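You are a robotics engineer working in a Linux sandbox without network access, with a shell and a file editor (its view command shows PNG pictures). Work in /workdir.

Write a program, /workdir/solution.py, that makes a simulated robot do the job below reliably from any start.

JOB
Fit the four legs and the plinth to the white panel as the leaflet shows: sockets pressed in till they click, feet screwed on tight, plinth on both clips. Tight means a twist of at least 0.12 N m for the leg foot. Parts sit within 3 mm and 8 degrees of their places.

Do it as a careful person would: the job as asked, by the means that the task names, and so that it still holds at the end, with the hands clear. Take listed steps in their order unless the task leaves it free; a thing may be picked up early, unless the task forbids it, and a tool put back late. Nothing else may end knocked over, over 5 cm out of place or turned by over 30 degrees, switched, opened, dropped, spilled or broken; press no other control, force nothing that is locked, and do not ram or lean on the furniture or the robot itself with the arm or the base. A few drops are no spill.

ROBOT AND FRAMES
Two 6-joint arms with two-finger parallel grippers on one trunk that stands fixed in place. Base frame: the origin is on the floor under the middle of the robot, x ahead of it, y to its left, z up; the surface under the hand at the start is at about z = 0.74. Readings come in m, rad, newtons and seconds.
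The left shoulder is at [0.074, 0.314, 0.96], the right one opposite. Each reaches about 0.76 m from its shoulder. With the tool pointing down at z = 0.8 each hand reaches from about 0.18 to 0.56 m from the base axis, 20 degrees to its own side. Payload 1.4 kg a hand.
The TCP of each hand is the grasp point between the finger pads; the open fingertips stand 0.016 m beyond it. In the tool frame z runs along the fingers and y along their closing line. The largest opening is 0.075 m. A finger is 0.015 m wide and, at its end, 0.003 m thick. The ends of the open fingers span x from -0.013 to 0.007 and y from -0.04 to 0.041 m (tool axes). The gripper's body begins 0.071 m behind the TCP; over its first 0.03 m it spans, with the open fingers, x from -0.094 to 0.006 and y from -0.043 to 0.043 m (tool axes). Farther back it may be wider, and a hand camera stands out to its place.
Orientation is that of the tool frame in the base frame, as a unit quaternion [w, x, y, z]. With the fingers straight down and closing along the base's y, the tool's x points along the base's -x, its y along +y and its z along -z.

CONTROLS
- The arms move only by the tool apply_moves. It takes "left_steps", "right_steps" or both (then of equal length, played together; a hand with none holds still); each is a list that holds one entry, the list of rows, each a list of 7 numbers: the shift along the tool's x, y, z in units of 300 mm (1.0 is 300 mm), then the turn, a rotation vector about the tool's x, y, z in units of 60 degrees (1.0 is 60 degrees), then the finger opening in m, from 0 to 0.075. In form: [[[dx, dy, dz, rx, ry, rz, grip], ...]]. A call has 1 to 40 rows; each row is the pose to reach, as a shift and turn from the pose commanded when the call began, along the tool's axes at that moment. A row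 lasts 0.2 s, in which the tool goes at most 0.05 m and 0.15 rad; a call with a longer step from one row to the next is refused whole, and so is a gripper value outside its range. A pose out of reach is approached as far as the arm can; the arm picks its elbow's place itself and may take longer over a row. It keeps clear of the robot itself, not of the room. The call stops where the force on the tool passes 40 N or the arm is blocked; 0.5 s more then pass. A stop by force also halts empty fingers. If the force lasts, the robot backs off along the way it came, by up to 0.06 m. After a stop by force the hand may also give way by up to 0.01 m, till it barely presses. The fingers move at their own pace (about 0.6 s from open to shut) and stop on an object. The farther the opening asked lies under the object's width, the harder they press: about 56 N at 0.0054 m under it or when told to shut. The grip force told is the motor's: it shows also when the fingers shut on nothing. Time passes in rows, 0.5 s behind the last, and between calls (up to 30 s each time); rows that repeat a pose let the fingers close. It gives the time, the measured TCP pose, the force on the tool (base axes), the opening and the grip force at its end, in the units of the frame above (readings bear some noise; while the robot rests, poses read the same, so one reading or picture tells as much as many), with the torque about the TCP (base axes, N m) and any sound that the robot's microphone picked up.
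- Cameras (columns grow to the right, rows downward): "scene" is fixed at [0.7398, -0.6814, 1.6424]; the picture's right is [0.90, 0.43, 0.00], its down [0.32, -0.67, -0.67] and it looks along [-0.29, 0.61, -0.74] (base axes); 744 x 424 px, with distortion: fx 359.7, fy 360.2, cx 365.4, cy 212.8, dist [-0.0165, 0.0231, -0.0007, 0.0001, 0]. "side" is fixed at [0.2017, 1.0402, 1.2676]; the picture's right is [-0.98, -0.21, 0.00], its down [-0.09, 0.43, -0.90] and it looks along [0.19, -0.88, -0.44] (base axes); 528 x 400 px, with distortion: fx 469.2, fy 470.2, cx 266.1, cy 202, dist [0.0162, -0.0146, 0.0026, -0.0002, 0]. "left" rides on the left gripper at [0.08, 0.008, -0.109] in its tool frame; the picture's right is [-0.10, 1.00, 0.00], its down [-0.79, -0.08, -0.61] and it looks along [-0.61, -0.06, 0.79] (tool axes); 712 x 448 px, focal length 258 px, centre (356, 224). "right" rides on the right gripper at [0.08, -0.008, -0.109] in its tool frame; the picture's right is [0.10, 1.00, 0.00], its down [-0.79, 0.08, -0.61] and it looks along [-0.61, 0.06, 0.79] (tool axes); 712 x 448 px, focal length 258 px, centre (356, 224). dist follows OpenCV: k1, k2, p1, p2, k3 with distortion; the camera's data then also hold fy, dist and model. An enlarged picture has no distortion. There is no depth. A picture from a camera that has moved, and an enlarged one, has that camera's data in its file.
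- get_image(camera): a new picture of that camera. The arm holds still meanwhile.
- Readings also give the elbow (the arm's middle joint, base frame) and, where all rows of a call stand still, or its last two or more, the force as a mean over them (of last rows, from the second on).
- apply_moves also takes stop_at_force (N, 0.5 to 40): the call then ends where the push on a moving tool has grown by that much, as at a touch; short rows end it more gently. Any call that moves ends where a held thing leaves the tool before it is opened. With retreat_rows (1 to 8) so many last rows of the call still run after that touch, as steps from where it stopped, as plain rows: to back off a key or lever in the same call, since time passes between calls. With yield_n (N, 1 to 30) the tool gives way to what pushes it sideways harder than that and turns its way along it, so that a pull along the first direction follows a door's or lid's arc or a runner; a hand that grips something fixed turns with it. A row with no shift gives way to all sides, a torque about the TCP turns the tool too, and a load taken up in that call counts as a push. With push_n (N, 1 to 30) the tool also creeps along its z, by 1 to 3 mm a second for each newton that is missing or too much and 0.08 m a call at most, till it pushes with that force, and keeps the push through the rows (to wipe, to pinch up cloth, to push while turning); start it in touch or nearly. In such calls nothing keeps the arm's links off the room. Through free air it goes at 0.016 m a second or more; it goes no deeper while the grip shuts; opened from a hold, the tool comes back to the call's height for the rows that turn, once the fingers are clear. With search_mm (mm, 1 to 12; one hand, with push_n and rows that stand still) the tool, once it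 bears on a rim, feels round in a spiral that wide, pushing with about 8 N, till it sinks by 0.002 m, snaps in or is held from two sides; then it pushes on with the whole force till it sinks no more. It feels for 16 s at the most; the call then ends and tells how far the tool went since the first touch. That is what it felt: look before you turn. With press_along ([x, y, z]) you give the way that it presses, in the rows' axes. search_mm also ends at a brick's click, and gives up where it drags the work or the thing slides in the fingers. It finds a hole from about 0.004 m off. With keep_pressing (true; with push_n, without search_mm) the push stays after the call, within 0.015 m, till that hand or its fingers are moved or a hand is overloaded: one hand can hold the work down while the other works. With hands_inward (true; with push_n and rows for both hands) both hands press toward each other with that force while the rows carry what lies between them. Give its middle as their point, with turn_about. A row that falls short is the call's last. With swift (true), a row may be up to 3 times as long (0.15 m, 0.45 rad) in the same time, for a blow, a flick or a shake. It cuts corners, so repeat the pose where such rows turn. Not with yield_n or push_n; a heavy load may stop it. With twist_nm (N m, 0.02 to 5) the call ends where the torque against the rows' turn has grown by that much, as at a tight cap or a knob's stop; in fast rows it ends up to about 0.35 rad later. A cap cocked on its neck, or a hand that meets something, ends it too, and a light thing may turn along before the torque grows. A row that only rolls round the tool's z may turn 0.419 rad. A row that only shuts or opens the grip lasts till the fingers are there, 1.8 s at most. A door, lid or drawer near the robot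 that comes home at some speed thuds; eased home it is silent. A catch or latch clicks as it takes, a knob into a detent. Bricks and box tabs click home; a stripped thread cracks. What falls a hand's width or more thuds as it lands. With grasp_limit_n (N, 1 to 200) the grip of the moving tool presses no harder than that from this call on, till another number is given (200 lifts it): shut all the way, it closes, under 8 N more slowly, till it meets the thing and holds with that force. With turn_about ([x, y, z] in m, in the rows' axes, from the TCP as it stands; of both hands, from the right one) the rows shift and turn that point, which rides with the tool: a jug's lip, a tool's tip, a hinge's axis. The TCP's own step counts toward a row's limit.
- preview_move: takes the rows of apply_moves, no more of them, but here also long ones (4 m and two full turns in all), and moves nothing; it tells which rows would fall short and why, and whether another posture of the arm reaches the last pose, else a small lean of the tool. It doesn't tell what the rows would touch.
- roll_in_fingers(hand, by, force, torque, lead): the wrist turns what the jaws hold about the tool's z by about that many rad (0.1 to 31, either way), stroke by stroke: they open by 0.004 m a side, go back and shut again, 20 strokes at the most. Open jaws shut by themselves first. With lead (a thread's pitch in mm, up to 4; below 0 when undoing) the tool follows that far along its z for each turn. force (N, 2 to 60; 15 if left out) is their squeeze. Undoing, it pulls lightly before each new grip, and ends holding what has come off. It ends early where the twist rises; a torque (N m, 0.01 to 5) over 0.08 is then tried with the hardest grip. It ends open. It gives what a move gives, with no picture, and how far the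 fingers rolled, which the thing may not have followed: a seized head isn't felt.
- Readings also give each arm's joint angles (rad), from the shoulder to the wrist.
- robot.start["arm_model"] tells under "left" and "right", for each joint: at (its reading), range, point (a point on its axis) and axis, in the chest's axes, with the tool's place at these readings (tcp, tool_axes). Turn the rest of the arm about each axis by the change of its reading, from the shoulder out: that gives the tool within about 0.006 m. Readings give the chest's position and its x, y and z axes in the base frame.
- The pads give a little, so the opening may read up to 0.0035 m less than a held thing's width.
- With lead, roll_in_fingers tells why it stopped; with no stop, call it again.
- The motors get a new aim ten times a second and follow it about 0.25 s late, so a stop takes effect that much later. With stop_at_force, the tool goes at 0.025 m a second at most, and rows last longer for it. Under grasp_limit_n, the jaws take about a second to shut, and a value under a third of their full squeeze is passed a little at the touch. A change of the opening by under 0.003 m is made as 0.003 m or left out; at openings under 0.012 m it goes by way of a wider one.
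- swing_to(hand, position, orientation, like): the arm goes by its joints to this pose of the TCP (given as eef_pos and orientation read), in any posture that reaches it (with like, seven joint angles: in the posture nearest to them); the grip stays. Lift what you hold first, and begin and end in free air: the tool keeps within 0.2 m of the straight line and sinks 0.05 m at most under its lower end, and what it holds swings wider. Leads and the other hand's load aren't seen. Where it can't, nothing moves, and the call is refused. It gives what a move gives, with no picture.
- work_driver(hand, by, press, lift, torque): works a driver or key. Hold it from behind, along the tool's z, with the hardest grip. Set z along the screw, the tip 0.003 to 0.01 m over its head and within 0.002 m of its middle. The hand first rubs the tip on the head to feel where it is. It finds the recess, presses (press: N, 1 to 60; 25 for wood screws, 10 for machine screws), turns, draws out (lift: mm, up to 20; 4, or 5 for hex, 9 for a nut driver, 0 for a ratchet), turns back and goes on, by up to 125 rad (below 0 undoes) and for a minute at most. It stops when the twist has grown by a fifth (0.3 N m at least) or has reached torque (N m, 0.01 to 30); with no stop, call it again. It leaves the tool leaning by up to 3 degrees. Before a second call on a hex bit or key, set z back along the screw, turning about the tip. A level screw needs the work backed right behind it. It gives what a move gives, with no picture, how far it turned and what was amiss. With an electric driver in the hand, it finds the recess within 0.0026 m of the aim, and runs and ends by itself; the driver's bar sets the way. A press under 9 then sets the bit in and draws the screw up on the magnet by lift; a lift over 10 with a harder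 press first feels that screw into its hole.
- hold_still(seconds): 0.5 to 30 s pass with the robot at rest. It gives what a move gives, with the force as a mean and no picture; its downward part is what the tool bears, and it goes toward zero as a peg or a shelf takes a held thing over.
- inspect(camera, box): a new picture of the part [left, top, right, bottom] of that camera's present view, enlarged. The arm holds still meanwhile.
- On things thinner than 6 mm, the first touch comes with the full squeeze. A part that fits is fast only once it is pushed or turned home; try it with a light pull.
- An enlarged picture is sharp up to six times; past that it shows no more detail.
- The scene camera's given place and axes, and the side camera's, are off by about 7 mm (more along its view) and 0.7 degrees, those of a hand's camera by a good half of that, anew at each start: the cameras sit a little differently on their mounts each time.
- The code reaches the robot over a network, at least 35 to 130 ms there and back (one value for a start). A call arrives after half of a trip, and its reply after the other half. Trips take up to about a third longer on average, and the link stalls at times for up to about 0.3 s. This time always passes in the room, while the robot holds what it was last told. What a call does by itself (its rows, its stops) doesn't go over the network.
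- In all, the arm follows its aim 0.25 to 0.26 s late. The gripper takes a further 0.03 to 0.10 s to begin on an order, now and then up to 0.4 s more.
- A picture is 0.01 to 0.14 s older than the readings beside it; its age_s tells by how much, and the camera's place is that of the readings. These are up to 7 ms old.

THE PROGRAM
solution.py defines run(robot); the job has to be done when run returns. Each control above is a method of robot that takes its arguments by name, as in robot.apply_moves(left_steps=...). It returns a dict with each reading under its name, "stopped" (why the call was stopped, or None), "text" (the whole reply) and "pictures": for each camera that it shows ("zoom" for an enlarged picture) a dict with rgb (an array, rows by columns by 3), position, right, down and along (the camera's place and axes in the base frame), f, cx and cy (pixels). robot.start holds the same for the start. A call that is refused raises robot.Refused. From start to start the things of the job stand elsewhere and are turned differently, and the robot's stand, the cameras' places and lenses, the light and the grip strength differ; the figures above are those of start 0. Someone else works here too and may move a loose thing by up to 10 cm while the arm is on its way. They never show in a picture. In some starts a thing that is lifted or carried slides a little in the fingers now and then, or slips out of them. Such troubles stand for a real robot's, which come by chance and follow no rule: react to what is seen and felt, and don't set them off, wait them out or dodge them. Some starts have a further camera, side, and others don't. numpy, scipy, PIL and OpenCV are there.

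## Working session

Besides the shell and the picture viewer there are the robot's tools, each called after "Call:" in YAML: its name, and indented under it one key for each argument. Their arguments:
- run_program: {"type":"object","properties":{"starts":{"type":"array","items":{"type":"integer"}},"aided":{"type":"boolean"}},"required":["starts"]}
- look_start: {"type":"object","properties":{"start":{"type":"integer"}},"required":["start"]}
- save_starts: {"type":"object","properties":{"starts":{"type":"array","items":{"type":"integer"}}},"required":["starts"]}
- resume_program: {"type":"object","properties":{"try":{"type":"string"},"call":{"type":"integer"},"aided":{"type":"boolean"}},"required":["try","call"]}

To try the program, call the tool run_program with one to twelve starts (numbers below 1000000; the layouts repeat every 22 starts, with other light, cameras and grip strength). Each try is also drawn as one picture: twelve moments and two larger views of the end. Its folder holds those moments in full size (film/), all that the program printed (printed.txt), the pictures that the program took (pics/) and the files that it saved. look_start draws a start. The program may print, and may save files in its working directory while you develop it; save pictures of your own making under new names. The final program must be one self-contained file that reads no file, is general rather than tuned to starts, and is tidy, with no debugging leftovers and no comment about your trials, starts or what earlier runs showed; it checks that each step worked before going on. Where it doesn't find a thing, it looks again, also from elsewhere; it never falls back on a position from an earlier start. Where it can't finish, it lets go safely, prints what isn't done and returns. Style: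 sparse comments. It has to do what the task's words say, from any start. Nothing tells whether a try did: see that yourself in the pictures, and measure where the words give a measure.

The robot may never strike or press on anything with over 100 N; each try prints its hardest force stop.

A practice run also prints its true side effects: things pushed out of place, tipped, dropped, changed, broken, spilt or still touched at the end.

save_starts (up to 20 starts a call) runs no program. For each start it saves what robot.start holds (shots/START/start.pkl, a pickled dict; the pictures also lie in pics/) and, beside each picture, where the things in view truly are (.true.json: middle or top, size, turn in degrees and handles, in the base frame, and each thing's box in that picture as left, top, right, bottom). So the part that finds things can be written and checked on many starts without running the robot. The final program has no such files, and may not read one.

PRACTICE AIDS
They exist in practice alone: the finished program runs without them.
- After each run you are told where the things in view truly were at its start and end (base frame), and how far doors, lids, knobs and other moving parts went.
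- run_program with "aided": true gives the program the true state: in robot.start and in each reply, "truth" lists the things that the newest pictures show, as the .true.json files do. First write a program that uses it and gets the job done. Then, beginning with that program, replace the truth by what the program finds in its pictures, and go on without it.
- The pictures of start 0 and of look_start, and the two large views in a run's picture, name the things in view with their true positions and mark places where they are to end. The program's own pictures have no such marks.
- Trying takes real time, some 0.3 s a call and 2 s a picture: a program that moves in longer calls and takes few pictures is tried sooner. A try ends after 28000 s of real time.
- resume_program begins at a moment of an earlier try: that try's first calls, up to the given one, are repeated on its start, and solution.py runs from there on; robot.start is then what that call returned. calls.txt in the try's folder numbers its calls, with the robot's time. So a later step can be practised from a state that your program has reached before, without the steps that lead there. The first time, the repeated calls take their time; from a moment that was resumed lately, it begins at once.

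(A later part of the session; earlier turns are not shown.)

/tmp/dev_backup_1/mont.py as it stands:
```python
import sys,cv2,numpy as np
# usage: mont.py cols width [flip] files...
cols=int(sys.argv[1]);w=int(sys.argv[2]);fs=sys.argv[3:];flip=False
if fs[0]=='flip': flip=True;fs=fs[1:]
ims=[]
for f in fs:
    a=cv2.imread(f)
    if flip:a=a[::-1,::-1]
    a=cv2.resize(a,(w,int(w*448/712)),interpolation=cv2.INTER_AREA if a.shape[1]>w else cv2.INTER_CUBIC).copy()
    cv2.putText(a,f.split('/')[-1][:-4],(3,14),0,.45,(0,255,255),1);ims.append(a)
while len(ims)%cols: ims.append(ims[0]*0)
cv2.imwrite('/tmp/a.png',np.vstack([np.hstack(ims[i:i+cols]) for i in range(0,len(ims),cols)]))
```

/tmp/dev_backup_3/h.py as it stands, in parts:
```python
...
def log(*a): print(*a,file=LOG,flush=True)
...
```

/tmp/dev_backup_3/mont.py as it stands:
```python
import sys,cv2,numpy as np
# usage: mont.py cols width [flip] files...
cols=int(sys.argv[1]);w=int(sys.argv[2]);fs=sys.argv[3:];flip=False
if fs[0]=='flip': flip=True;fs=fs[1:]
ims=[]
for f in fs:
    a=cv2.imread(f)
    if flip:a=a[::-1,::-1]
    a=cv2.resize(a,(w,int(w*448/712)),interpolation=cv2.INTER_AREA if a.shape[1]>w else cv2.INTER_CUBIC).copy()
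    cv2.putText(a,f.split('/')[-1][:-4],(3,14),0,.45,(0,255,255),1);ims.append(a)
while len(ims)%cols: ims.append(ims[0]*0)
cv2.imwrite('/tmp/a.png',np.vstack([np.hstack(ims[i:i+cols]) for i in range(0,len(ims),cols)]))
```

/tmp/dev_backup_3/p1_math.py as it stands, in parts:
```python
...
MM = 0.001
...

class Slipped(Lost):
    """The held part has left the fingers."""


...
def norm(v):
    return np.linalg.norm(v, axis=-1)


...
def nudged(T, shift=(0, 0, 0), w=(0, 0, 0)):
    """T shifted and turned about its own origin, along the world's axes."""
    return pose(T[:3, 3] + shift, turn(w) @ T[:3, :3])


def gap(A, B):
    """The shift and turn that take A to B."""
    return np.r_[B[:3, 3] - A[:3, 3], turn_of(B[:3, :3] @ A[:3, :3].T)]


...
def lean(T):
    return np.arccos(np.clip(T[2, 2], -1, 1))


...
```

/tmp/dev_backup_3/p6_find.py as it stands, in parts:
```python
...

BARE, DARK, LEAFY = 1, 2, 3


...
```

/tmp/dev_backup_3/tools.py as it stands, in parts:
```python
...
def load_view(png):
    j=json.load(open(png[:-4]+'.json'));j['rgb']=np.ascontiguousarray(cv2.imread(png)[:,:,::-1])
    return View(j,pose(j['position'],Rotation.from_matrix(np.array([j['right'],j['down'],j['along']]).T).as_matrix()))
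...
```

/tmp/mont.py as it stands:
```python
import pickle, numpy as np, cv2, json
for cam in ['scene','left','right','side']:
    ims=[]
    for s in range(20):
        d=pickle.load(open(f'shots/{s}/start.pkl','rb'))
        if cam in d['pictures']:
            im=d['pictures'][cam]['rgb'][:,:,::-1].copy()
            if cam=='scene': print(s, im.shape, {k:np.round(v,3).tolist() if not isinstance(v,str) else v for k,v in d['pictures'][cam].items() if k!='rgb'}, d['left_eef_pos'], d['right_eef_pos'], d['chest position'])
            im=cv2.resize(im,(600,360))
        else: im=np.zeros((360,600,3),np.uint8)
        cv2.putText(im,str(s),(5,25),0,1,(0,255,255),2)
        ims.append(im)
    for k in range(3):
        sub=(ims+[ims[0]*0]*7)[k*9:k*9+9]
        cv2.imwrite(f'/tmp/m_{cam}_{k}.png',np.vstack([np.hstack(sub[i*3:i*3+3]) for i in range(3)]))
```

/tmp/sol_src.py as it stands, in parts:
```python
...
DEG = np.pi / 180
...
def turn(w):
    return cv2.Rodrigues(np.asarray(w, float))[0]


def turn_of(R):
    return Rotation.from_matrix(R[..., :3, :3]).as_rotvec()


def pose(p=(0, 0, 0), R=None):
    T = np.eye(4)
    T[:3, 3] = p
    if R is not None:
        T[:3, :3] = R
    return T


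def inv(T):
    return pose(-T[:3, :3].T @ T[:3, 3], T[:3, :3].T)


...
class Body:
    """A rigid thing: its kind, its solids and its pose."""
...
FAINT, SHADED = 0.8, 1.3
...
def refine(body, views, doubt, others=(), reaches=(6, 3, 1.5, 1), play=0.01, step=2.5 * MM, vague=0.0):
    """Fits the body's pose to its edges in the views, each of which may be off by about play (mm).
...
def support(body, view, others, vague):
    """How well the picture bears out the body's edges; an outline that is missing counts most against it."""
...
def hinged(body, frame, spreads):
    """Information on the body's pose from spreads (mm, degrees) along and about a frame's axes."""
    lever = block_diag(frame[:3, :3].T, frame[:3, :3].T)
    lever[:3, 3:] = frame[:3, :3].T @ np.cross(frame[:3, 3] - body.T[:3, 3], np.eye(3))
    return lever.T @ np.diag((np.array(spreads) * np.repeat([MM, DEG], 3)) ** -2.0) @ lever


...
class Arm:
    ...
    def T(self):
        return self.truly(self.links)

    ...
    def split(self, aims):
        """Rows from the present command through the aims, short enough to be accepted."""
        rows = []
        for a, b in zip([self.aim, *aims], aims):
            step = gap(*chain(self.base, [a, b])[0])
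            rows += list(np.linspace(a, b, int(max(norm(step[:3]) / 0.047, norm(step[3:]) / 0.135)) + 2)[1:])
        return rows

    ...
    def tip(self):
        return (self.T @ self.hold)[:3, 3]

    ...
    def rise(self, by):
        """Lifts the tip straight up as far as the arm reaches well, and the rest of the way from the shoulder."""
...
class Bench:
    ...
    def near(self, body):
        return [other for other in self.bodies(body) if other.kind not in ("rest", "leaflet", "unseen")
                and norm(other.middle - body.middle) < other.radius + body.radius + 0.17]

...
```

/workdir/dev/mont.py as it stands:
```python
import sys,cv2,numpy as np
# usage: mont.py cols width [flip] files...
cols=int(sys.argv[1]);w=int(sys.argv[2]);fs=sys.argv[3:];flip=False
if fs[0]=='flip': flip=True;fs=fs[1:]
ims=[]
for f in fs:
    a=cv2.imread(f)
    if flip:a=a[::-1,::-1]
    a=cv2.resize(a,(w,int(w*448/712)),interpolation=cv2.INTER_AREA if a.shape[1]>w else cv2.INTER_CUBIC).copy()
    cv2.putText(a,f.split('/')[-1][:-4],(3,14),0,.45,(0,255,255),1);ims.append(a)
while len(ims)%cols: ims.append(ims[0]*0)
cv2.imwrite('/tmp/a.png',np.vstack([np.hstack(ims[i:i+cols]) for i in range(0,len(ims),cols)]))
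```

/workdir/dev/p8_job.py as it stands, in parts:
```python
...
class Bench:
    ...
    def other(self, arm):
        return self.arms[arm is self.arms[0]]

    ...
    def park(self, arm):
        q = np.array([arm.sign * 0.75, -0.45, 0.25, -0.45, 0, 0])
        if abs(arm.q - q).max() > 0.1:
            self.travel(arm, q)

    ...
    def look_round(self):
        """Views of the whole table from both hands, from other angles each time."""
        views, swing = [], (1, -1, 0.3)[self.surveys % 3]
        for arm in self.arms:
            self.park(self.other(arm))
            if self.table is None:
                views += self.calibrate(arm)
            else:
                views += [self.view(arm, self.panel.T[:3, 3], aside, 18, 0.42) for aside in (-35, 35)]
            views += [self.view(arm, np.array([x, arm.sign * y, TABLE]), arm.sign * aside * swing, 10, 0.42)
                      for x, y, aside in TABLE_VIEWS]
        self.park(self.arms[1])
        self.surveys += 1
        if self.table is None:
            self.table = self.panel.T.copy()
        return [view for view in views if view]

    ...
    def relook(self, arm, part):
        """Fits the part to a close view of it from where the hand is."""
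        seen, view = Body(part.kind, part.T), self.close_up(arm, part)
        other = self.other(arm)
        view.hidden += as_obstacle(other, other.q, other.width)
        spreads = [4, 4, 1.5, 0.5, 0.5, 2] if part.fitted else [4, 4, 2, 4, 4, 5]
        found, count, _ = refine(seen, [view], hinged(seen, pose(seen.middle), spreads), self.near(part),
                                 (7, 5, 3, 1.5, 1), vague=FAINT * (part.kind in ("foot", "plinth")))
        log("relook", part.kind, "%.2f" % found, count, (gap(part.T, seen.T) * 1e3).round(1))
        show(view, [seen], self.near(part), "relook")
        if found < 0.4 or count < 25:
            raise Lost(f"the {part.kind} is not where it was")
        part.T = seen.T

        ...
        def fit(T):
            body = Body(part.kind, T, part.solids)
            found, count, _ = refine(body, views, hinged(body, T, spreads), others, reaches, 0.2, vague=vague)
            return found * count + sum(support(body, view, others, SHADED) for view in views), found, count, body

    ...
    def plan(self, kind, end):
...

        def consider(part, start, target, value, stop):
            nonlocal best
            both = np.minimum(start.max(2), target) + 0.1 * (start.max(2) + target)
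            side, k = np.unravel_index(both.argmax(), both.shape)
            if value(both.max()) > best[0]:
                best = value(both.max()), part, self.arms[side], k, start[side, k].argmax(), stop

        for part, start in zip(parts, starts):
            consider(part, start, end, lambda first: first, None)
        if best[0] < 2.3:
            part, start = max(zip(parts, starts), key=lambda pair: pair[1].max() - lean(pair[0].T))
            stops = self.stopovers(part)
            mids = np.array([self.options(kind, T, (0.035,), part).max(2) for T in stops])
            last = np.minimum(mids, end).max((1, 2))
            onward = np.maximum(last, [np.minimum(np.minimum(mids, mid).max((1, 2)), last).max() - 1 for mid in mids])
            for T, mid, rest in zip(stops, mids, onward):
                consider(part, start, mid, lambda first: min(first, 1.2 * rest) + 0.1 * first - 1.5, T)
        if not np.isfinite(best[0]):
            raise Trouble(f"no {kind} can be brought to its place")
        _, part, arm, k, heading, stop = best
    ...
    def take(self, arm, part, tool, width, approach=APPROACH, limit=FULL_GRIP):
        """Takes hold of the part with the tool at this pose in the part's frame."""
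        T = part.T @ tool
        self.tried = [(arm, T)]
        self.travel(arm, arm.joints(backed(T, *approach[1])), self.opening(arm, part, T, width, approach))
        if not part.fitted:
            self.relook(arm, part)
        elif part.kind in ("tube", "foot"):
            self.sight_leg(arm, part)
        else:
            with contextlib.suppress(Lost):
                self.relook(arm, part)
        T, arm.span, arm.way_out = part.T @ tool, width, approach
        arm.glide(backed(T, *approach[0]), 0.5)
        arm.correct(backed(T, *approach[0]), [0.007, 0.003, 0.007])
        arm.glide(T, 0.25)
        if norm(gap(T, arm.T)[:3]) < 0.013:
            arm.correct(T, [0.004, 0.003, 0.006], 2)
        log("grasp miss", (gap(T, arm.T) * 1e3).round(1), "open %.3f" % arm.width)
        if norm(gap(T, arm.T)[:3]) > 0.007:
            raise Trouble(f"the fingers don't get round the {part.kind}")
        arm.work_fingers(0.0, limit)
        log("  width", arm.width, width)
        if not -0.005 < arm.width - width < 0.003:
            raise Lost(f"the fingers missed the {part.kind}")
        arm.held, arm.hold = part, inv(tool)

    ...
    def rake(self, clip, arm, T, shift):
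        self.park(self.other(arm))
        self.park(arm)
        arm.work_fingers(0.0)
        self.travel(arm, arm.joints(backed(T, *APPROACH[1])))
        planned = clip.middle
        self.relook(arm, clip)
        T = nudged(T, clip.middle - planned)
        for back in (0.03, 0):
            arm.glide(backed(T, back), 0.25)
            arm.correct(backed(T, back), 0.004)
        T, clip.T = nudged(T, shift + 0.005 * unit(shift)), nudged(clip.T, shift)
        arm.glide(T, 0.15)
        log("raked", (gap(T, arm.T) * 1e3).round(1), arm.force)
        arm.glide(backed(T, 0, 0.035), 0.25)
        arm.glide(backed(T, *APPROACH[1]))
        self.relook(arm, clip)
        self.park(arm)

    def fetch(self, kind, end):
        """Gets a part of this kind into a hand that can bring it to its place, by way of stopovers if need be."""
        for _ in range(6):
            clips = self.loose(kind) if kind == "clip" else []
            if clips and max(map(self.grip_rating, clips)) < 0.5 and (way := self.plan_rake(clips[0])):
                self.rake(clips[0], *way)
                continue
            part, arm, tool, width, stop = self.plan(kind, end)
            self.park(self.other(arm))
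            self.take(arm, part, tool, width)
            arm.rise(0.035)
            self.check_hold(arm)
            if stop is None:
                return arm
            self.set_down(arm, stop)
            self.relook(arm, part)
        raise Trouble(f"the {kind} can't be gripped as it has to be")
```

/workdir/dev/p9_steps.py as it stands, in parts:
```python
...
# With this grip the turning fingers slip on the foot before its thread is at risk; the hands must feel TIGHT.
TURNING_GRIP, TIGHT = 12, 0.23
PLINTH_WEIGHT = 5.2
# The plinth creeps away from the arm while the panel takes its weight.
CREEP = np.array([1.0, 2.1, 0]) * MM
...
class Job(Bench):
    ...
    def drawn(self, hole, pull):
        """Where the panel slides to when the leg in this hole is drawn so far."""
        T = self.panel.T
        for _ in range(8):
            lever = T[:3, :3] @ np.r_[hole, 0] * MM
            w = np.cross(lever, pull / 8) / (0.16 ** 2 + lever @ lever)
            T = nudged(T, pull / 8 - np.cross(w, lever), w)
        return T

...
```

View /tmp/a.png

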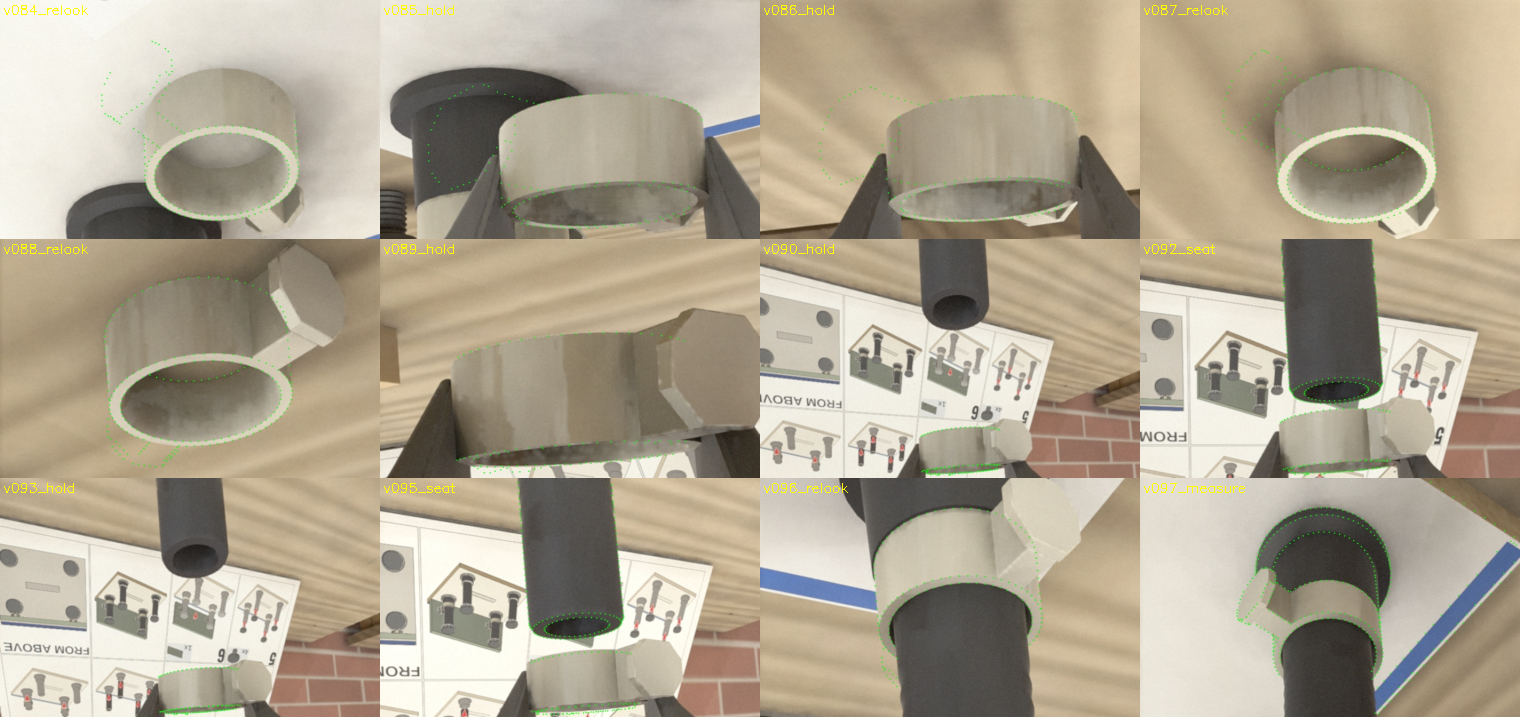

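```bash
cd /workdir/runs; python3 - <<'E'
import glob,re,numpy as np
for f in sorted(glob.glob('06[3-7]_*/log.txt')):
    L=[l for l in open(f).read().split('\n') if re.match(r'clip off|regrip|grasp miss|  width|  anchor|#####|!!!!!',l)]
    for i,l in enumerate(L):
        if l.startswith('grasp miss') and L[i-1].startswith('regrip') and L[i+1].endswith('0.042'):
            before=next(x for x in L[i::-1] if x.startswith('clip off')).split()[2]
            after=next((x for x in L[i:i+12] if x.startswith(('clip off','!!!!!'))),'? ? ?').split()[2]
            an=[x for x in L[i:i+4] if x.startswith('  anchor')]
            print(f[:11],L[i-1][7:],'| z',re.search(r'\[([^\]]+)\]',l).group(1).split()[2],'w',L[i+1].split()[1],'| %s -> %s'%(before[:5],after[:5]),'panel yaw',[a.rstrip(']').split()[-1] for a in an])
E
```

```text
065_start33 left 30 of 72 0.62 | z 0.1 w 0.053 | -72.0 -> finge panel yaw []
065_start33 left 20 of 63 1.01 | z -0.3 w 0.0491 | -63.0 -> finge panel yaw []
065_start33 left 20 of 64 0.34 | z 1.8 w 0.0398 | -64.0 -> -65.4 panel yaw ['-2.3', '-0.2']
065_start33 left 20 of 65 0.17 | z 0.2 w 0.055 | -65.4 -> finge panel yaw []
065_start33 left 12 of 72 -0.31 | z 0.9 w 0.0402 | -71.9 -> -72.0 panel yaw ['-2.1', '-2.6']
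065_start33 left 12 of 72 -0.13 | z 0.9 w 0.0542 | -72.0 -> finge panel yaw []
065_start33 left 20 of 65 -1.57 | z 0.8 w 0.0554 | -64.9 -> finge panel yaw []
065_start33 left 20 of 65 -2.41 | z 1.9 w 0.055 | -65.1 -> finge panel yaw []
065_start33 left 20 of 72 -2.73 | z 0.1 w 0.0546 | -72.0 -> finge panel yaw []
065_start33 left 20 of 65 -4.05 | z -0.9 w 0.0554 | -65.0 -> finge panel yaw []
065_start33 left 20 of 72 -4.29 | z 0.7 w 0.041 | -71.9 -> -71.9 panel yaw ['3.8', '3.9']
065_start33 left 20 of 72 -4.14 | z 1.5 w 0.055 | -71.9 -> finge panel yaw []
065_start34 left 20 of 53 1.32 | z -1.9 w 0.0398 | -52.5 -> -72.0 panel yaw ['-4.9', '-1.2']
065_start34 left 45 of 72 0.53 | z 0.8 w 0.0545 | -72.0 -> finge panel yaw []
065_start38 right 2 of 2 1.41 | z -0.8 w 0.0406 | -2.19 -> 1.441 panel yaw ['-0.9', '-0.4']
065_start41 right -6 of -6 1.61 | z 0.7 w 0.0398 | 5.523 -> 1.641 panel yaw ['-7.1', '-4.']
066_start26 left 5 of 5 1.76 | z 0. w 0.04 | -5.29 -> -0.49 panel yaw ['2.5', '0.2']
066_start45 left 2 of 2 1.77 | z 1.6 w 0.0395 | -2.11 -> 3.359 panel yaw ['5.2', '-0.1']
066_start45 left -3 of -3 1.60 | z 0.9 w 0.0397 | 3.359 -> 3.075 panel yaw ['2.1', '-0.6']
066_start45 left -3 of -3 1.59 | z 1. w 0.0395 | 3.075 -> 4.192 panel yaw ['1.', '0.8']
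066_start45 right 3 of 3 1.77 | z 1.1 w 0.0401 | -2.65 -> -0.30 panel yaw ['-2.6', '-0.4']
066_start46 right -2 of -2 1.87 | z 2.3 w 0.0407 | 2.089 -> 0.181 panel yaw ['4.4', '1.5']
066_start46 left 2 of 2 1.68 | z 2.5 w 0.0401 | -2.03 -> 0.009 panel yaw ['2.', '-0.8']
066_start46 right 2 of 2 1.75 | z 0.2 w 0.0407 | -2.49 -> 0.082 panel yaw ['-1.5', '-0.3']
066_start47 right 2 of 2 1.69 | z 0.7 w 0.0406 | -2.29 -> -0.01 panel yaw ['-2.3']
067_start1/ left -2 of -2 1.86 | z 2.7 w 0.0396 | 2.385 -> -0.54 panel yaw ['3.8', '-0.4']
067_start1/ left -75 of -169 1.40 | z 0.7 w 0.0409 | 169.2 -> clip panel yaw ['-0.2', '-3.3']
067_start10 left -2 of -2 1.87 | z -0.4 w 0.0395 | 2.239 -> 4.613 panel yaw ['3.1', '-0.1']
067_start10 left -5 of -5 1.84 | z 0.1 w 0.0397 | 4.613 -> 3.608 panel yaw ['3.2', '0.8']
067_start10 left -4 of -4 1.85 | z -0.5 w 0.0398 | 3.608 -> 2.709 panel yaw ['4.5', '2.']
067_start3/ left 3 of 3 1.95 | z 1. w 0.0407 | -2.53 -> 0.388 panel yaw ['3.6', '0.2']
067_start3/ right 18 of 18 1.93 | z 1.1 w 0.0407 | -17.9 -> -0.07 panel yaw ['0.7', '1.3']
067_start8/ left 3 of 3 1.89 | z 0.4 w 0.0396 | -3.35 -> -0.18 panel yaw ['4.3', '1.3']
067_start8/ left 5 of 5 1.90 | z -1.6 w 0.0409 | -4.84 -> -0.35 panel yaw ['-2.4', '1.9']
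```

```bash
cd /workdir/dev; for s in 12 6 8 10; do echo "=== $s"; ./L 067_start$s | grep "^DROP\|^   T\|^plan \(tube\|foot\)\|!!!!!\|^stock\|^set down" | sed -E "s/\('(socket|clip)', [^)]*\), //g; s/(\.[0-9]{3})[0-9]+/\1/g" | awk -v s=$s '{ if ((s==12||s==6)) gsub(/\(.foot., [^)]*\),? ?/,""); print}' | cut -c1-260 | (if [ $s = 8 -o $s = 10 ]; then sed -n '/DROP foot/,$p' | head -7; else sed -n '/DROP/,$p' | head -22; fi); done
```

```text
=== 12
DROP tube 0.06 [0.507 0.414 0.794]
   T  leg tube [0.565, 0.475, 0.803] y-5 t0 | leg tube [0.541, 0.35, 0.803] y-29 t0 | leg tube [0.563, 0.432, 0.757] y109 t90 | leg tube [0.589, 0.174, 0.803] y-109 t0
!!!!! dropped on purpose
stock [('tube', 0.84, [0.594, 0.174, 0.8], 1), ('tube', 0.83, [0.544, 0.349, 0.802], 1), ('tube', 0.66, [0.566, 0.475, 0.802], 1), ('clip', 0.81, [0.46, 0.5, 0.75], 1)] [ 0.440 -0.373  0.818]
stock [('tube', 0.9, [0.567, 0.432, 0.752], 91), ('tube', 0.85, [0.598, 0.175, 0.795], 0), ('tube', 0.83, [0.544, 0.35, 0.801], 1), ('tube', 0.78, [0.571, 0.476, 0.796], 0), ('clip', 0.92, [0.462, 0.5, 0.749], 1)] [ 0.44   -0.372  0.818]
plan tube value 3.24 left [0.598  0.174 0.794] lean 0 tilt 35 None
plan tube value 3.77 left [0.543 0.350 0.801] lean 1 tilt 15 None
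plan tube value 3.58 left [0.570 0.476  0.796] lean 0 tilt 25 None
DROP tube 0.48 [0.578 0.254 0.877]
   T  leg tube [0.648, 0.255, 0.801] y-31 t34 | leg tube [0.475, 0.15, 0.826] y-57 t0 | leg tube [0.563, 0.432, 0.757] y109 t90 | leg tube [0.475, -0.05, 0.825] y-139 t0
!!!!! dropped on purpose
stock [('tube', 0.91, [0.565, 0.432, 0.754], 92), ('clip', 0.73, [0.662, -0.008, 0.748], 1)] [ 0.440 -0.373  0.819]
stock [('tube', 0.92, [0.654, 0.257, 0.795], 36), ('tube', 0.92, [0.565, 0.433, 0.753], 92), ('clip', 0.95, [0.462, 0.5, 0.748], 1)] [ 0.439 -0.372  0.818]
!!!!! no tube can be brought to its place
stock [('tube', 0.85, [0.565, 0.432, 0.755], 92), ('tube', 0.44, [0.65, 0.258, 0.8], 13), ('clip', 0.86, [0.462, 0.5, 0.748], 0)] [ 0.440 -0.373  0.818]
plan tube value 3.19 left [0.650 0.257 0.799] lean 13 tilt 45 None
!!!!! a pose is out of reach
stock [('tube', 0.96, [0.565, 0.432, 0.755], 91), ('clip', 0.78, [0.662, -0.008, 0.748], 1)] [ 0.442 -0.373  0.819]
stock [('tube', 0.98, [0.566, 0.432, 0.752], 91), ('tube', 0.92, [0.654, 0.257, 0.795], 35), ('clip', 0.96, [0.462, 0.5, 0.748], 1)] [ 0.440 -0.373  0.818]
!!!!! no tube can be brought to its place
stock [('tube', 0.83, [0.564, 0.432, 0.755], 92), ('tube', 0.46, [0.651, 0.257, 0.799], 14), ('clip', 0.85, [0.461, 0.5, 0.749], 1)] [ 0.440 -0.373  0.818]
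plan tube value 3.02 left [0.651 0.256 0.798] lean 14 tilt 50 None
=== 6
DROP tube 0.63 [ 0.546 -0.029  0.921]
   T  leg tube [0.314, 0.447, 0.803] y21 t0 | leg tube [0.583, 0.369, 0.803] y-14 t0 | leg tube [0.602, -0.03, 0.797] y-59 t41 | leg tube [0.542, 0.279, 0.803] y168 t0
!!!!! dropped on purpose
stock [('tube', 0.9, [0.585, 0.367, 0.8], 0), ('tube', 0.93, [0.544, 0.277, 0.8], 0), ('tube', 0.82, [0.315, 0.449, 0.802], 1), ('clip', 0.92, [0.466, 0.506, 0.747], 1)] [ 0.482 -0.498  0.820]
stock [('tube', 0.95, [0.546, 0.279, 0.797], 0), ('tube', 0.91, [0.586, 0.366, 0.799], 1), ('tube', 0.94, [0.317, 0.449, 0.799], 0), ('clip', 0.96, [0.466, 0.506, 0.748], 1)] [ 0.484  -0.498  0.82  ]
plan tube value 2.86 left [0.545 0.279  0.797 ] lean 0 tilt 50 None
plan tube value 3.69 left [0.317 0.448 0.798] lean 0 tilt 20 None
plan tube value 3.51 left [0.585 0.366 0.799] lean 1 tilt 25 None
DROP tube 0.61 [ 0.434 -0.083  0.941]
   T  leg tube [0.474, 0.05, 0.825] y-38 t0 | leg tube [0.434, -0.08, 0.821] y-69 t0 | leg tube [0.602, -0.03, 0.797] y-59 t41 | leg tube [0.475, -0.15, 0.825] y119 t0
!!!!! dropped on purpose
stock [('tube', 0.87, [0.433, -0.081, 0.819], 0), ('clip', 0.72, [0.537, 0.158, 0.746], 1)] [ 0.482 -0.498  0.820]
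stock [('tube', 0.91, [0.433, -0.08, 0.82], 0), ('clip', 0.91, [0.537, 0.158, 0.746], 1)] [ 0.482 -0.498  0.819]
plan tube value 3.89 right [ 0.432 -0.079  0.819] lean 0 tilt 10 None
!!!!! no tube is to be seen
stock [('clip', 0.85, [0.537, 0.158, 0.748], 1)] [ 0.483 -0.499  0.821]
stock [('clip', 0.94, [0.537, 0.158, 0.748], 1)] [ 0.483 -0.498  0.820]
!!!!! no tube is to be seen
stock [('clip', 0.89, [0.465, 0.506, 0.748], 1)] [ 0.482 -0.498  0.820]
stock [('clip', 0.95, [0.537, 0.158, 0.748], 1)] [ 0.484 -0.498  0.820]
!!!!! no tube is to be seen
stock [('clip', 0.77, [0.537, 0.158, 0.746], 1)] [ 0.483 -0.498  0.820]
=== 8
DROP foot 0.39 [ 0.347 -0.584  0.944]
   T  leg foot [0.421, -0.275, 0.768] y-89 t0 | leg foot [0.333, -0.263, 0.762] y135 t0 | leg foot [0.318, -0.472, 0.762] y57 t180 | leg foot [0.666, -0.222, 0.762] y-4 t0
!!!!! dropped on purpose
stock [('foot', 0.72, [0.334, -0.261, 0.763], 1), ('foot', 0.79, [0.319, -0.471, 0.761], 179), ('foot', 0.86, [0.669, -0.219, 0.76], 2), ('foot', 0.75, [0.421, -0.273, 0.768], 1)] [ 0.503 -0.446  0.818]
!!!!! no foot can be brought to its place
stock [('foot', 0.84, [0.668, -0.219, 0.761], 2), ('foot', 0.77, [0.335, -0.262, 0.762], 1), ('foot', 0.79, [0.421, -0.274, 0.768], 1), ('foot', 0.77, [0.319, -0.471, 0.761], 177)] [ 0.504 -0.446  0.817]
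!!!!! no foot can be brought to its place
=== 10
DROP foot 0.66 [ 0.537 -0.109  0.974]
   T  leg foot [0.62, -0.096, 0.77] y141 t154 | leg foot [0.329, -0.207, 0.762] y-37 t0 | leg foot [0.701, -0.315, 0.762] y12 t0 | leg foot [0.666, -0.109, 0.762] y150 t0
!!!!! dropped on purpose
stock [('foot', 0.79, [0.327, -0.205, 0.763], 1), ('foot', 0.75, [0.665, -0.109, 0.761], 1), ('foot', 0.85, [0.699, -0.316, 0.761], 0)] [ 0.483  -0.447  0.820]
stock [('foot', 0.83, [0.667, -0.108, 0.759], 1), ('foot', 0.8, [0.328, -0.205, 0.76], 1), ('foot', 0.84, [0.701, -0.317, 0.759], 1), ('foot', 0.42, [0.611, -0.098, 0.766], 169)] [ 0.483 -0.447  0.818]
!!!!! no foot can be brought to its place
stock [('foot', 0.8, [0.327, -0.206, 0.763], 0), ('foot', 0.78, [0.665, -0.11, 0.761], 1), ('foot', 0.81, [0.699, -0.315, 0.761], 0)] [ 0.483  -0.448  0.819]
```

```bash
cd /workdir/dev; ./LL 067_start12 150 | grep -B5 -m1 '!!!!!'; echo; ./LL 067_start6 220 | grep -B5 -m1 '!!!!!'; echo; ./LL 067_start3 150 | grep -B5 'missed the clip'; echo; ./LL 067_start4 150 | grep -B5 'missed the clip'; for s in 3 8; do echo "== $s"; ./L 067_start$s | grep -B75 -m1 "doesn't go in" | grep "^plan\|^hold\|^seat\|poke\|sink\|\[v\|width" | cut -c1-110 | tail -32; done
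```

```text
##### fit_socket (-95, -100) t254 t134
plan socket value 4.06 left [0.4807 0.2656 0.7602] lean 1 tilt 0 None
relook socket 0.72 149 [  0.8  -1.    0.2  -0.4 -10.3   0.1]
grasp miss [ 1.1 -0.3  1.2 -1.3 -3.7  1.4] open 0.075
  width 0.0 0.043000000000000003
!!!!! the fingers missed the socket

relook socket 0.73 143 [ 0.3 -0.3 -2.1  5.2  2.8 -0. ]
##### fit_socket (-95, 100) t282 t201
plan socket value 3.62 left [0.2225 0.2802 0.7599] lean 1 tilt 10 None
relook socket 0.62 117 [-0.3  1.4  0.3 21.2 -8.  -0.3]
  #218 t289 apply_moves  left hand out of reach, approached as far as the arm can: row 2 (row 2: the arm would meet the robot's body; short by 0.004 m and 0.017 rad)
!!!!! the left arm was stopped: fell short

rake 0.12 None
plan clip value -0.75 left [0.5471 0.0397 0.7677] lean 0 tilt 50 None
relook clip 0.80 87 [ 1.4  1.  -2.5  6.2  0.7 69.7]
grasp miss [-0.6  0.2 -1.   2.6  3.8  0.1] open 0.074
  width 0.0555 0.042
!!!!! the fingers missed the clip
--
##### fit_clip (65, 100) t1642 t1680
plan clip value 1.25 left [0.5442 0.0467 0.765 ] lean 1 tilt 50 None
relook clip 0.77 87 [-0.5  0.   0.6  0.2 -5.4 21.5]
grasp miss [ 0.9  0.  -0.3 -0.3  1.5  3.3] open 0.075
  width 0.0551 0.042
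!!!!! the fingers missed the clip

##### fit_clip (65, -100) t1251 t1287
plan clip value 2.55 right [ 0.386  -0.0393  0.7663] lean 0 tilt 20 None
relook clip 0.58 75 [ 0.   1.6 -0.3  2.8 -7.2  3.6]
grasp miss [-1.2 -0.5  0.2  0.2  4.  -3.1] open 0.075
  width 0.0551 0.042
!!!!! the fingers missed the clip
== 3
hold 110 111 [  0.1   0.5   0.    7.2   1.1 -46.1]
  [v059]
seat socket 0.00 0 [-0.  0.  0. -0.  0.  0.]
  [v060]
seat panel 1.00 8 [-0.   1.1 -0.1  0.1  0.2  3.7]
  [v061]
seat socket 0.00 0 [-0.  0.  0. -0.  0.  0.]
  [v062]
seat panel 0.99 69 [ 0.3 -0.1  0.1  0.1 -0.4  0.2]
  [v063]
  poke [-5.7  2.8  1.4]
  poke [-7.8 -3.   1.2]
  poke [-3.6  0.9  0.8]
  poke [-4.3 -2.5  1. ]
  poke [-8.2  3.5  1.4]
  poke [-8.4 -1.2  1.1]
== 8
  [v069]
seat socket 0.00 0 [-0.  0.  0.  0.  0.  0.]
  [v070]
seat panel 0.78 80 [-0.3  0.2 -0.1  0.3  0.9  2.8]
  [v071]
seat socket 1.00 1 [-0.3 -0.9  0.  -0.1  0.  -0. ]
  [v072]
seat panel 0.93 137 [ 0.4 -0.4  0.5 -1.6 -0.7 -3.1]
  [v073]
  poke [-6.8  3.5  1. ]
  poke [-4.7 -3.1  0.8]
  poke [-4.2  2.2  0.5]
  sink [-6.7  3.5 -0.5] [-1.9  2.6 -0.1]
  sink [-10.    3.   -0.5] [-3.1  4.3  1.9]
  sink [-14.    2.6  -0.5] [-2.9  3.7  2.9]
  poke [-5.3 -2.2  1.4]
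  poke [-7.4  1.4  0.2]
  sink [-11.4   3.2  -0.6] [-4.   4.2  2. ]
  sink [-16.5   3.3  -0.3] [-4.1  3.7  1.3]
  sink [-20.1   3.4  -0.5] [-3.9  4.7  0.2]
  poke [-8.8 -1.8  1.1]
```

```bash
cd /workdir/dev; for s in 3 8; do ./L 067_start$s | grep -B175 -m1 "doesn't go in" | grep -A60 "^plan" | grep "^plan\|^hold\|width\|set down\|\[v\|relook" | cut -c1-130 | tail -22; echo; done; cd ../runs; ls 067_start3/v05* 067_start8/v06*jpg | tr '\n' ' '
```

```text
plan tube value 2.69 left [0.3536 0.5501 0.7567] lean 90 tilt 60 None
relook tube 0.84 140 [-0.2 -1.9  2.1 10.9 11.4 -0. ]
  [v047]
  width 0.0322 0.034
hold 125 129 [-4.1  3.7 -2.3 38.3  1.3 16.4]
  [v048]
hold 111 111 [  0.7  -1.3  -0.3 -14.2 -14.1  -1.1]
  [v049]
  [v050]
  [v051]
  [v052]
  [v053]
hold 109 110 [ 0.7  0.8  0.5  2.3 -7.5 -0.5]
  [v054]
  [v055]
  [v056]


067_start3/v050_seat.jpg 067_start3/v050_seat.pkl 067_start3/v051_seat.jpg 067_start3/v051_seat.pkl 067_start3/v052_seat.jpg 067_start3/v052_seat.pkl 067_start3/v053_seat.jpg 067_start3/v053_seat.pkl 067_start3/v054_hold.jpg 067_start3/v054_hold.pkl 067_start3/v055_seat.jpg 067_start3/v055_seat.pkl 067_start3/v056_seat.jpg 067_start3/v056_seat.pkl 067_start3/v057_seat.jpg 067_start3/v057_seat.pkl 067_start3/v058_seat.jpg 067_start3/v058_seat.pkl 067_start3/v059_hold.jpg 067_start3/v059_hold.pkl 067_start8/v060_seat.jpg 067_start8/v061_seat.jpg 067_start8/v062_seat.jpg 067_start8/v063_seat.jpg 067_start8/v064_hold.jpg 067_start8/v065_seat.jpg 067_start8/v066_seat.jpg 067_start8/v067_seat.jpg 067_start8/v068_seat.jpg 067_start8/v069_hold.jpg 
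```

```bash
cd /workdir/runs; python3 ../dev/mont.py 3 480 067_start3/v047_relook.jpg 067_start3/v048_hold.jpg 067_start3/v049_hold.jpg 067_start3/v053_seat.jpg 067_start8/v064_hold.jpg 067_start8/v068_seat.jpg; ../dev/L 067_start3 | grep -A14 "doesn't go in" | grep -v swing_to | cut -c1-160
```

```text
!!!!! the tube doesn't go in
== checkpoint 747 fault
hold 113 116 [ 0.4  0.4 -0.1  2.7 -1.7 30.8]
  [v065]
set down [0.1336 0.0275 1.5771]
```

View /tmp/a.png

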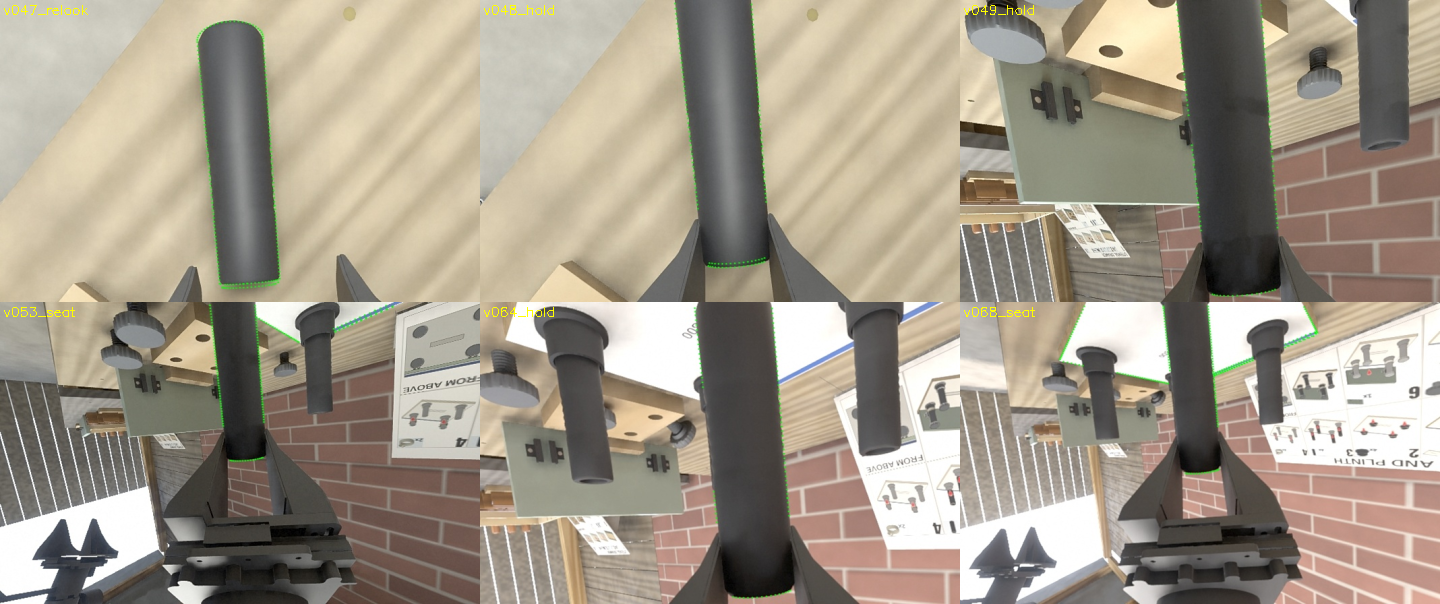

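```bash
cd /workdir/dev; cat ld.py; cat > t23.py <<'E'
exec(open('/workdir/dev/ld.py').read())
import glob,os,time
from multiprocessing import Pool
def find_tab(clip, view, others):
    fits=[]
    for by in range(0, 360, 15):
        body = Body("clip", clip.T @ pose(R=turn(Z * by * DEG)))
        refine(body, [view], hinged(body, body.T, [0.5, 0.5, 0.5, 1, 1, 10]), others, (3, 1.5, 1), vague=SHADED)
        fits.append((support(body, view, others, SHADED), (turn_of(inv(clip.T)@body.T)[2]/DEG)))
    return fits
def one(f):
    v,b,o,_=load_view(f)
    if b[0].kind!='clip' or b[0].T[2,3]>0.785: return None
    t=time.process_time();fits=find_tab(b[0],v,o)
    far=max(x for x in fits if abs(x[1])>15);near=max([x for x in fits if abs(x[1])<=15])
    return '%s z%.3f near %.0f (%.0f)  far %.0f (%.0f) %s t%.1f'%(f[14:],b[0].T[2,3],*near,*far,'<<<<' if far[0]>near[0] else '',time.process_time()-t),near[0]-far[0]
with Pool(6) as p: R=[r for r in p.map(one,sorted(glob.glob('/workdir/runs/06[3-7]_*/v*_relook.pkl'))) if r]
print(len(R))
for r in sorted(R,key=lambda r:r[1])[:26]: print(r[0])
E
nproc; time python3 t23.py
```

```text
exec(open('/workdir/dev/tools.py').read())
def log(*a): print(*a)
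def show(*a,**k): pass
class U(pickle.Unpickler):
    def persistent_load(s,i): return None if i[0]=='robot' else globals()[i[1]]
def state(run,n): return U(open(f'/workdir/runs/{run}/state_{n}.pkl','rb')).load()
def seen(path):
    v,b,o,extra=U(open('/workdir/runs/'+path,'rb')).load()
    v.rgb=cv2.imdecode(v.rgb,1);v.grain=View(dict(rgb=v.rgb,f=1,cx=0,cy=0),v.T).grain;return v,[Body(*x) for x in b],[Body(*x) for x in o],extra
def run_views(run,B,lo=0,hi=10**9):
    out=[]
    for f in sorted(glob.glob(f'/workdir/runs/{run}/pics/*.png'),key=lambda f:int(f.split('/')[-1].split('_')[0])):
        n=int(f.split('/')[-1].split('_')[0]);side=f[:-4].split('_')[-1]
        if side not in('left','right') or not lo<=n<=hi: continue
        j=json.load(open(f[:-4]+'.json'));j['rgb']=np.ascontiguousarray(cv2.imread(f)[:,:,::-1])
        arm=B.arms[side=='right'];T=nudged(camera_pose(j),arm.skew)@inv(arm.mount);arm.arrive(joints_for(arm.base,T),T,2,.2);arm.width=0.075
        v=View(j,arm.T@arm.true_mount(),arm.own_bodies(arm.T));v.n=n;v.width=0.075;out.append(v)
    return out
def first_state(run):
    n=min(int(f.split('_')[-1][:-4]) for f in glob.glob(f'/workdir/runs/{run}/state_*.pkl'));return state(run,n)[0]
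def convert(B):
    """old state -> new model"""
    if len(B.arms[0].errors)==17: return B
    P=Body('panel',B.table.copy())
    for a in B.arms:
        a.sightings=[(q-PLAY*w,s,r) for q,w,s,r in a.sightings];a.errors=np.zeros(17);a.urge=a.way.copy();a.calibrate(P,a is B.arms[0])
    change=P.T@inv(B.table)
    for b in {id(b):b for b in B.things+[B.panel]}.values(): b.T=change@b.T
    B.table=P.T;return B
2multiprocessing.pool.RemoteTraceback: 
"""
Traceback (most recent call last):
  File "/workdir/dev/t23.py", line 12, in one
    v,b,o,_=load_view(f)
            ~~~~~~~~~^^^
  File "<string>", line 8, in load_view
FileNotFoundError: [Errno 2] No such file or directory: '/workdir/runs/065_start32/v087_relook.json'
"""

The above exception was the direct cause of the following exception:

Traceback (most recent call last):
  File "/workdir/dev/t23.py", line 17, in <module>
    with Pool(6) as p: R=[r for r in p.map(one,sorted(glob.glob('/workdir/runs/06[3-7]_*/v*_relook.pkl'))) if r]
                                     ~~~~~^^^^^^^^^^^^^^^^^^^^^^^^^^^^^^^^^^^^^^^^^^^^^^^^^^^^^^^^^^^^^^^^
FileNotFoundError: [Errno 2] No such file or directory: '/workdir/runs/065_start32/v087_relook.json'

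real	0m1.292s
user	0m0.912s
sys	0m0.225s
```

```bash
cd /workdir/dev; sed -i 's/v,b,o,_=load_view(f)/v,b,o,_=seen(f[14:])/; s/Pool(6)/Pool(2)/' t23.py; time python3 t23.py
```

```text
86
067_start4/v077_relook.pkl z0.758 near -49 (15)  far 103 (-140) <<<< t0.5
065_start34/v059_relook.pkl z0.739 near 107 (-1)  far 249 (-18) <<<< t0.4
065_start34/v058_relook.pkl z0.740 near 90 (-3)  far 227 (-24) <<<< t0.5
067_start1/v087_relook.pkl z0.742 near 66 (-13)  far 198 (165) <<<< t0.4
067_start1/v088_relook.pkl z0.742 near 80 (9)  far 197 (165) <<<< t0.4
067_start3/v098_relook.pkl z0.757 near 84 (-14)  far 193 (69) <<<< t0.6
067_start1/v084_relook.pkl z0.757 near 57 (12)  far 155 (174) <<<< t0.5
067_start3/v100_relook.pkl z0.758 near 117 (15)  far 202 (31) <<<< t0.6
067_start3/v102_relook.pkl z0.758 near 130 (1)  far 211 (20) <<<< t0.6
065_start41/v070_relook.pkl z0.740 near 188 (0)  far 127 (-152)  t0.5
067_start10/v075_relook.pkl z0.758 near 163 (-0)  far 103 (77)  t0.5
066_start40/v053_relook.pkl z0.739 near 213 (-0)  far 148 (-16)  t0.4
067_start8/v085_relook.pkl z0.757 near 70 (0)  far -6 (75)  t0.5
065_start32/v056_relook.pkl z0.757 near 177 (-0)  far 100 (-131)  t0.5
065_start34/v063_relook.pkl z0.758 near 125 (-0)  far 48 (16)  t0.5
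065_start35/v053_relook.pkl z0.741 near 239 (-0)  far 162 (-26)  t0.4
066_start37/v051_relook.pkl z0.740 near 183 (-0)  far 105 (-15)  t0.6
067_start1/v062_relook.pkl z0.740 near 166 (0)  far 86 (170)  t0.4
065_start38/v049_relook.pkl z0.740 near 203 (-0)  far 123 (165)  t0.5
066_start44/v058_relook.pkl z0.739 near 202 (-0)  far 121 (-15)  t0.4
065_start32/v057_relook.pkl z0.758 near 163 (0)  far 80 (60)  t0.5
067_start1/v073_relook.pkl z0.759 near 105 (-0)  far 22 (-15)  t0.5
067_start8/v100_relook.pkl z0.739 near 189 (0)  far 105 (35)  t0.4
066_start47/v049_relook.pkl z0.739 near 234 (-0)  far 149 (-16)  t0.4
066_start40/v064_relook.pkl z0.739 near 194 (-0)  far 106 (15)  t0.4
065_start35/v052_relook.pkl z0.740 near 156 (0)  far 68 (-140)  t0.4
real	0m33.464s
user	0m50.804s
sys	0m2.232s
```

```bash
cd /workdir/dev; python3 - <<'E'
def sub(f,a,b):
    s=open(f).read();assert s.count(a)==1,(f,a,s.count(a));open(f,'w').write(s.replace(a,b))
sub('p1_math.py','''class Slipped(Lost):''','''class Askew(Lost):
    """A part lies otherwise than its grasp was planned for."""


class Slipped(Lost):''')
sub('p6_find.py','''BARE, DARK, LEAFY = 1, 2, 3
''','''def find_tab(clip, view, others):
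    """Turns the clip about its axis to where the view shows its tab."""
    fits = []
    for heading in range(0, 360, 15):
        body = Body("clip", clip.T @ pose(R=turn(Z * heading * DEG)))
        refine(body, [view], hinged(body, body.T, [0.5, 0.5, 0.5, 1, 1, 10]), others, (3, 1.5, 1), vague=SHADED)
        fits.append((support(body, view, others, SHADED) + 15 * (heading == 0), body.T))
    clip.T = max(fits, key=lambda fit: fit[0])[1]


BARE, DARK, LEAFY = 1, 2, 3
''')
sub('p8_job.py','''        log("relook", part.kind''','''        if part.kind == "clip" and not part.fitted:
            find_tab(seen, view, self.near(part))
        log("relook", part.kind''')
sub('p8_job.py','''        if not part.fitted:
            self.relook(arm, part)
''','''        if not part.fitted:
            self.relook(arm, part)
            if norm(gap(T, part.T @ tool)[3:]) > 12 * DEG:
                raise Askew(f"the {part.kind} has turned")
''')
sub('p8_job.py','''        planned = clip.middle
        self.relook(arm, clip)
        T = nudged(T, clip.middle - planned)
''','''        planned = clip.T
        self.relook(arm, clip)
        T = nudged(T, gap(planned, clip.T)[:3])
''')
sub('p8_job.py','''        for _ in range(6):
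            clips =''','''        for _ in range(8):
            clips =''')
sub('p8_job.py','''            self.take(arm, part, tool, width)
            arm.rise(0.035)
''','''            try:
                self.take(arm, part, tool, width)
            except Askew:
                continue
            arm.rise(0.035)
''')
sub('p8_job.py','''        for part, start in zip(parts, starts):
            consider(part, start, end, lambda first: first, None)
        if best[0] < 2.3:
            part, start = max(zip(parts, starts), key=lambda pair: pair[1].max() - lean(pair[0].T))
''','''        pairs = sorted(zip(parts, starts), key=lambda pair: lean(pair[0].T) - pair[1].max())
        for part, start in pairs:
            # Gripped as it lies, a tube would have its lower end out of the camera's sight.
            if kind != "tube" or lean(part.T) < 0.8:
                consider(part, start, end, lambda first: first, None)
        for number, (part, start) in enumerate(pairs):
            if best[0] > (-np.inf if number else 2.3):
                break
''')
sub('p9_steps.py','''        self.park(self.other(arm))
        self.take(arm, part, tool, width)
        return arm, pose([*arm.tip[:2], goal[2, 3]], goal[:3, :3])
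''','''        self.park(self.other(arm))
        if part.kind == "clip":
            # High and light, lest the fingers turn the socket and the panel with it.
            self.take(arm, part, pose(2 * MM * Z) @ tool, width, limit=CLIP_GRIP)
        else:
            self.take(arm, part, tool, width)
        return arm, pose([*arm.tip[:2], goal[2, 3]], goal[:3, :3])
''')
sub('p9_steps.py','''TURNING_GRIP, TIGHT = 12, 0.23
''','''TURNING_GRIP, TIGHT = 12, 0.23
CLIP_GRIP = 10
''')
E
grep -n "work_fingers" p8_job.py p9_steps.py; sed -n '/def plan(self/,/def turned/p' p8_job.py
```

```text
p8_job.py:409:        arm.work_fingers(0.0, limit)
p8_job.py:445:        arm.work_fingers(min(max(arm.span, arm.width - 0.01) + AJAR, WIDEST))
p8_job.py:481:        arm.work_fingers(0.0)
p9_steps.py:288:                arm.work_fingers(0.067)
p9_steps.py:290:                arm.work_fingers(0.0)
p9_steps.py:349:            turner.work_fingers(0.067, grip)
p9_steps.py:351:            turner.work_fingers(0.0, grip)
    def plan(self, kind, end):
        """The part to take, the arm, the grasp and its width, and where to set the part down first (None if nowhere)."""
        parts = self.loose(kind)
        if not parts:
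            raise Lost(f"no {kind} is to be seen")
        for leeway in (0, 0.005):
            starts = [self.options(kind, nudged(self.grounded(part), leeway * Z), (0.035,), part) for part in parts]
            if np.isfinite(np.max(starts)):
                break
        best = (-np.inf,)

        def consider(part, start, target, value, stop):
            nonlocal best
            both = np.minimum(start.max(2), target) + 0.1 * (start.max(2) + target)
            side, k = np.unravel_index(both.argmax(), both.shape)
            if value(both.max()) > best[0]:
                best = value(both.max()), part, self.arms[side], k, start[side, k].argmax(), stop

        pairs = sorted(zip(parts, starts), key=lambda pair: lean(pair[0].T) - pair[1].max())
        for part, start in pairs:
            # Gripped as it lies, a tube would have its lower end out of the camera's sight.
            if kind != "tube" or lean(part.T) < 0.8:
                consider(part, start, end, lambda first: first, None)
        for number, (part, start) in enumerate(pairs):
            if best[0] > (-np.inf if number else 2.3):
                break
            stops = self.stopovers(part)
            mids = np.array([self.options(kind, T, (0.035,), part).max(2) for T in stops])
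            last = np.minimum(mids, end).max((1, 2))
            onward = np.maximum(last, [np.minimum(np.minimum(mids, mid).max((1, 2)), last).max() - 1 for mid in mids])
            for T, mid, rest in zip(stops, mids, onward):
                consider(part, start, mid, lambda first: min(first, 1.2 * rest) + 0.1 * first - 1.5, T)
        if not np.isfinite(best[0]):
            raise Trouble(f"no {kind} can be brought to its place")
        _, part, arm, k, heading, stop = best
        log("plan", kind, "value %.2f" % best[0], arm.side, part.middle, "lean %.0f" % (lean(part.T) / DEG), "tilt %.0f" % (np.arccos(-grasps(kind)[0][k, 0, 2, 2]) / DEG), None if stop is None else stop[:3, 3])
        return part, arm, grasps(kind)[0][k, heading], grasps(kind)[1][k], stop

    def turned(self, arm, poses, rises, span=0):
```

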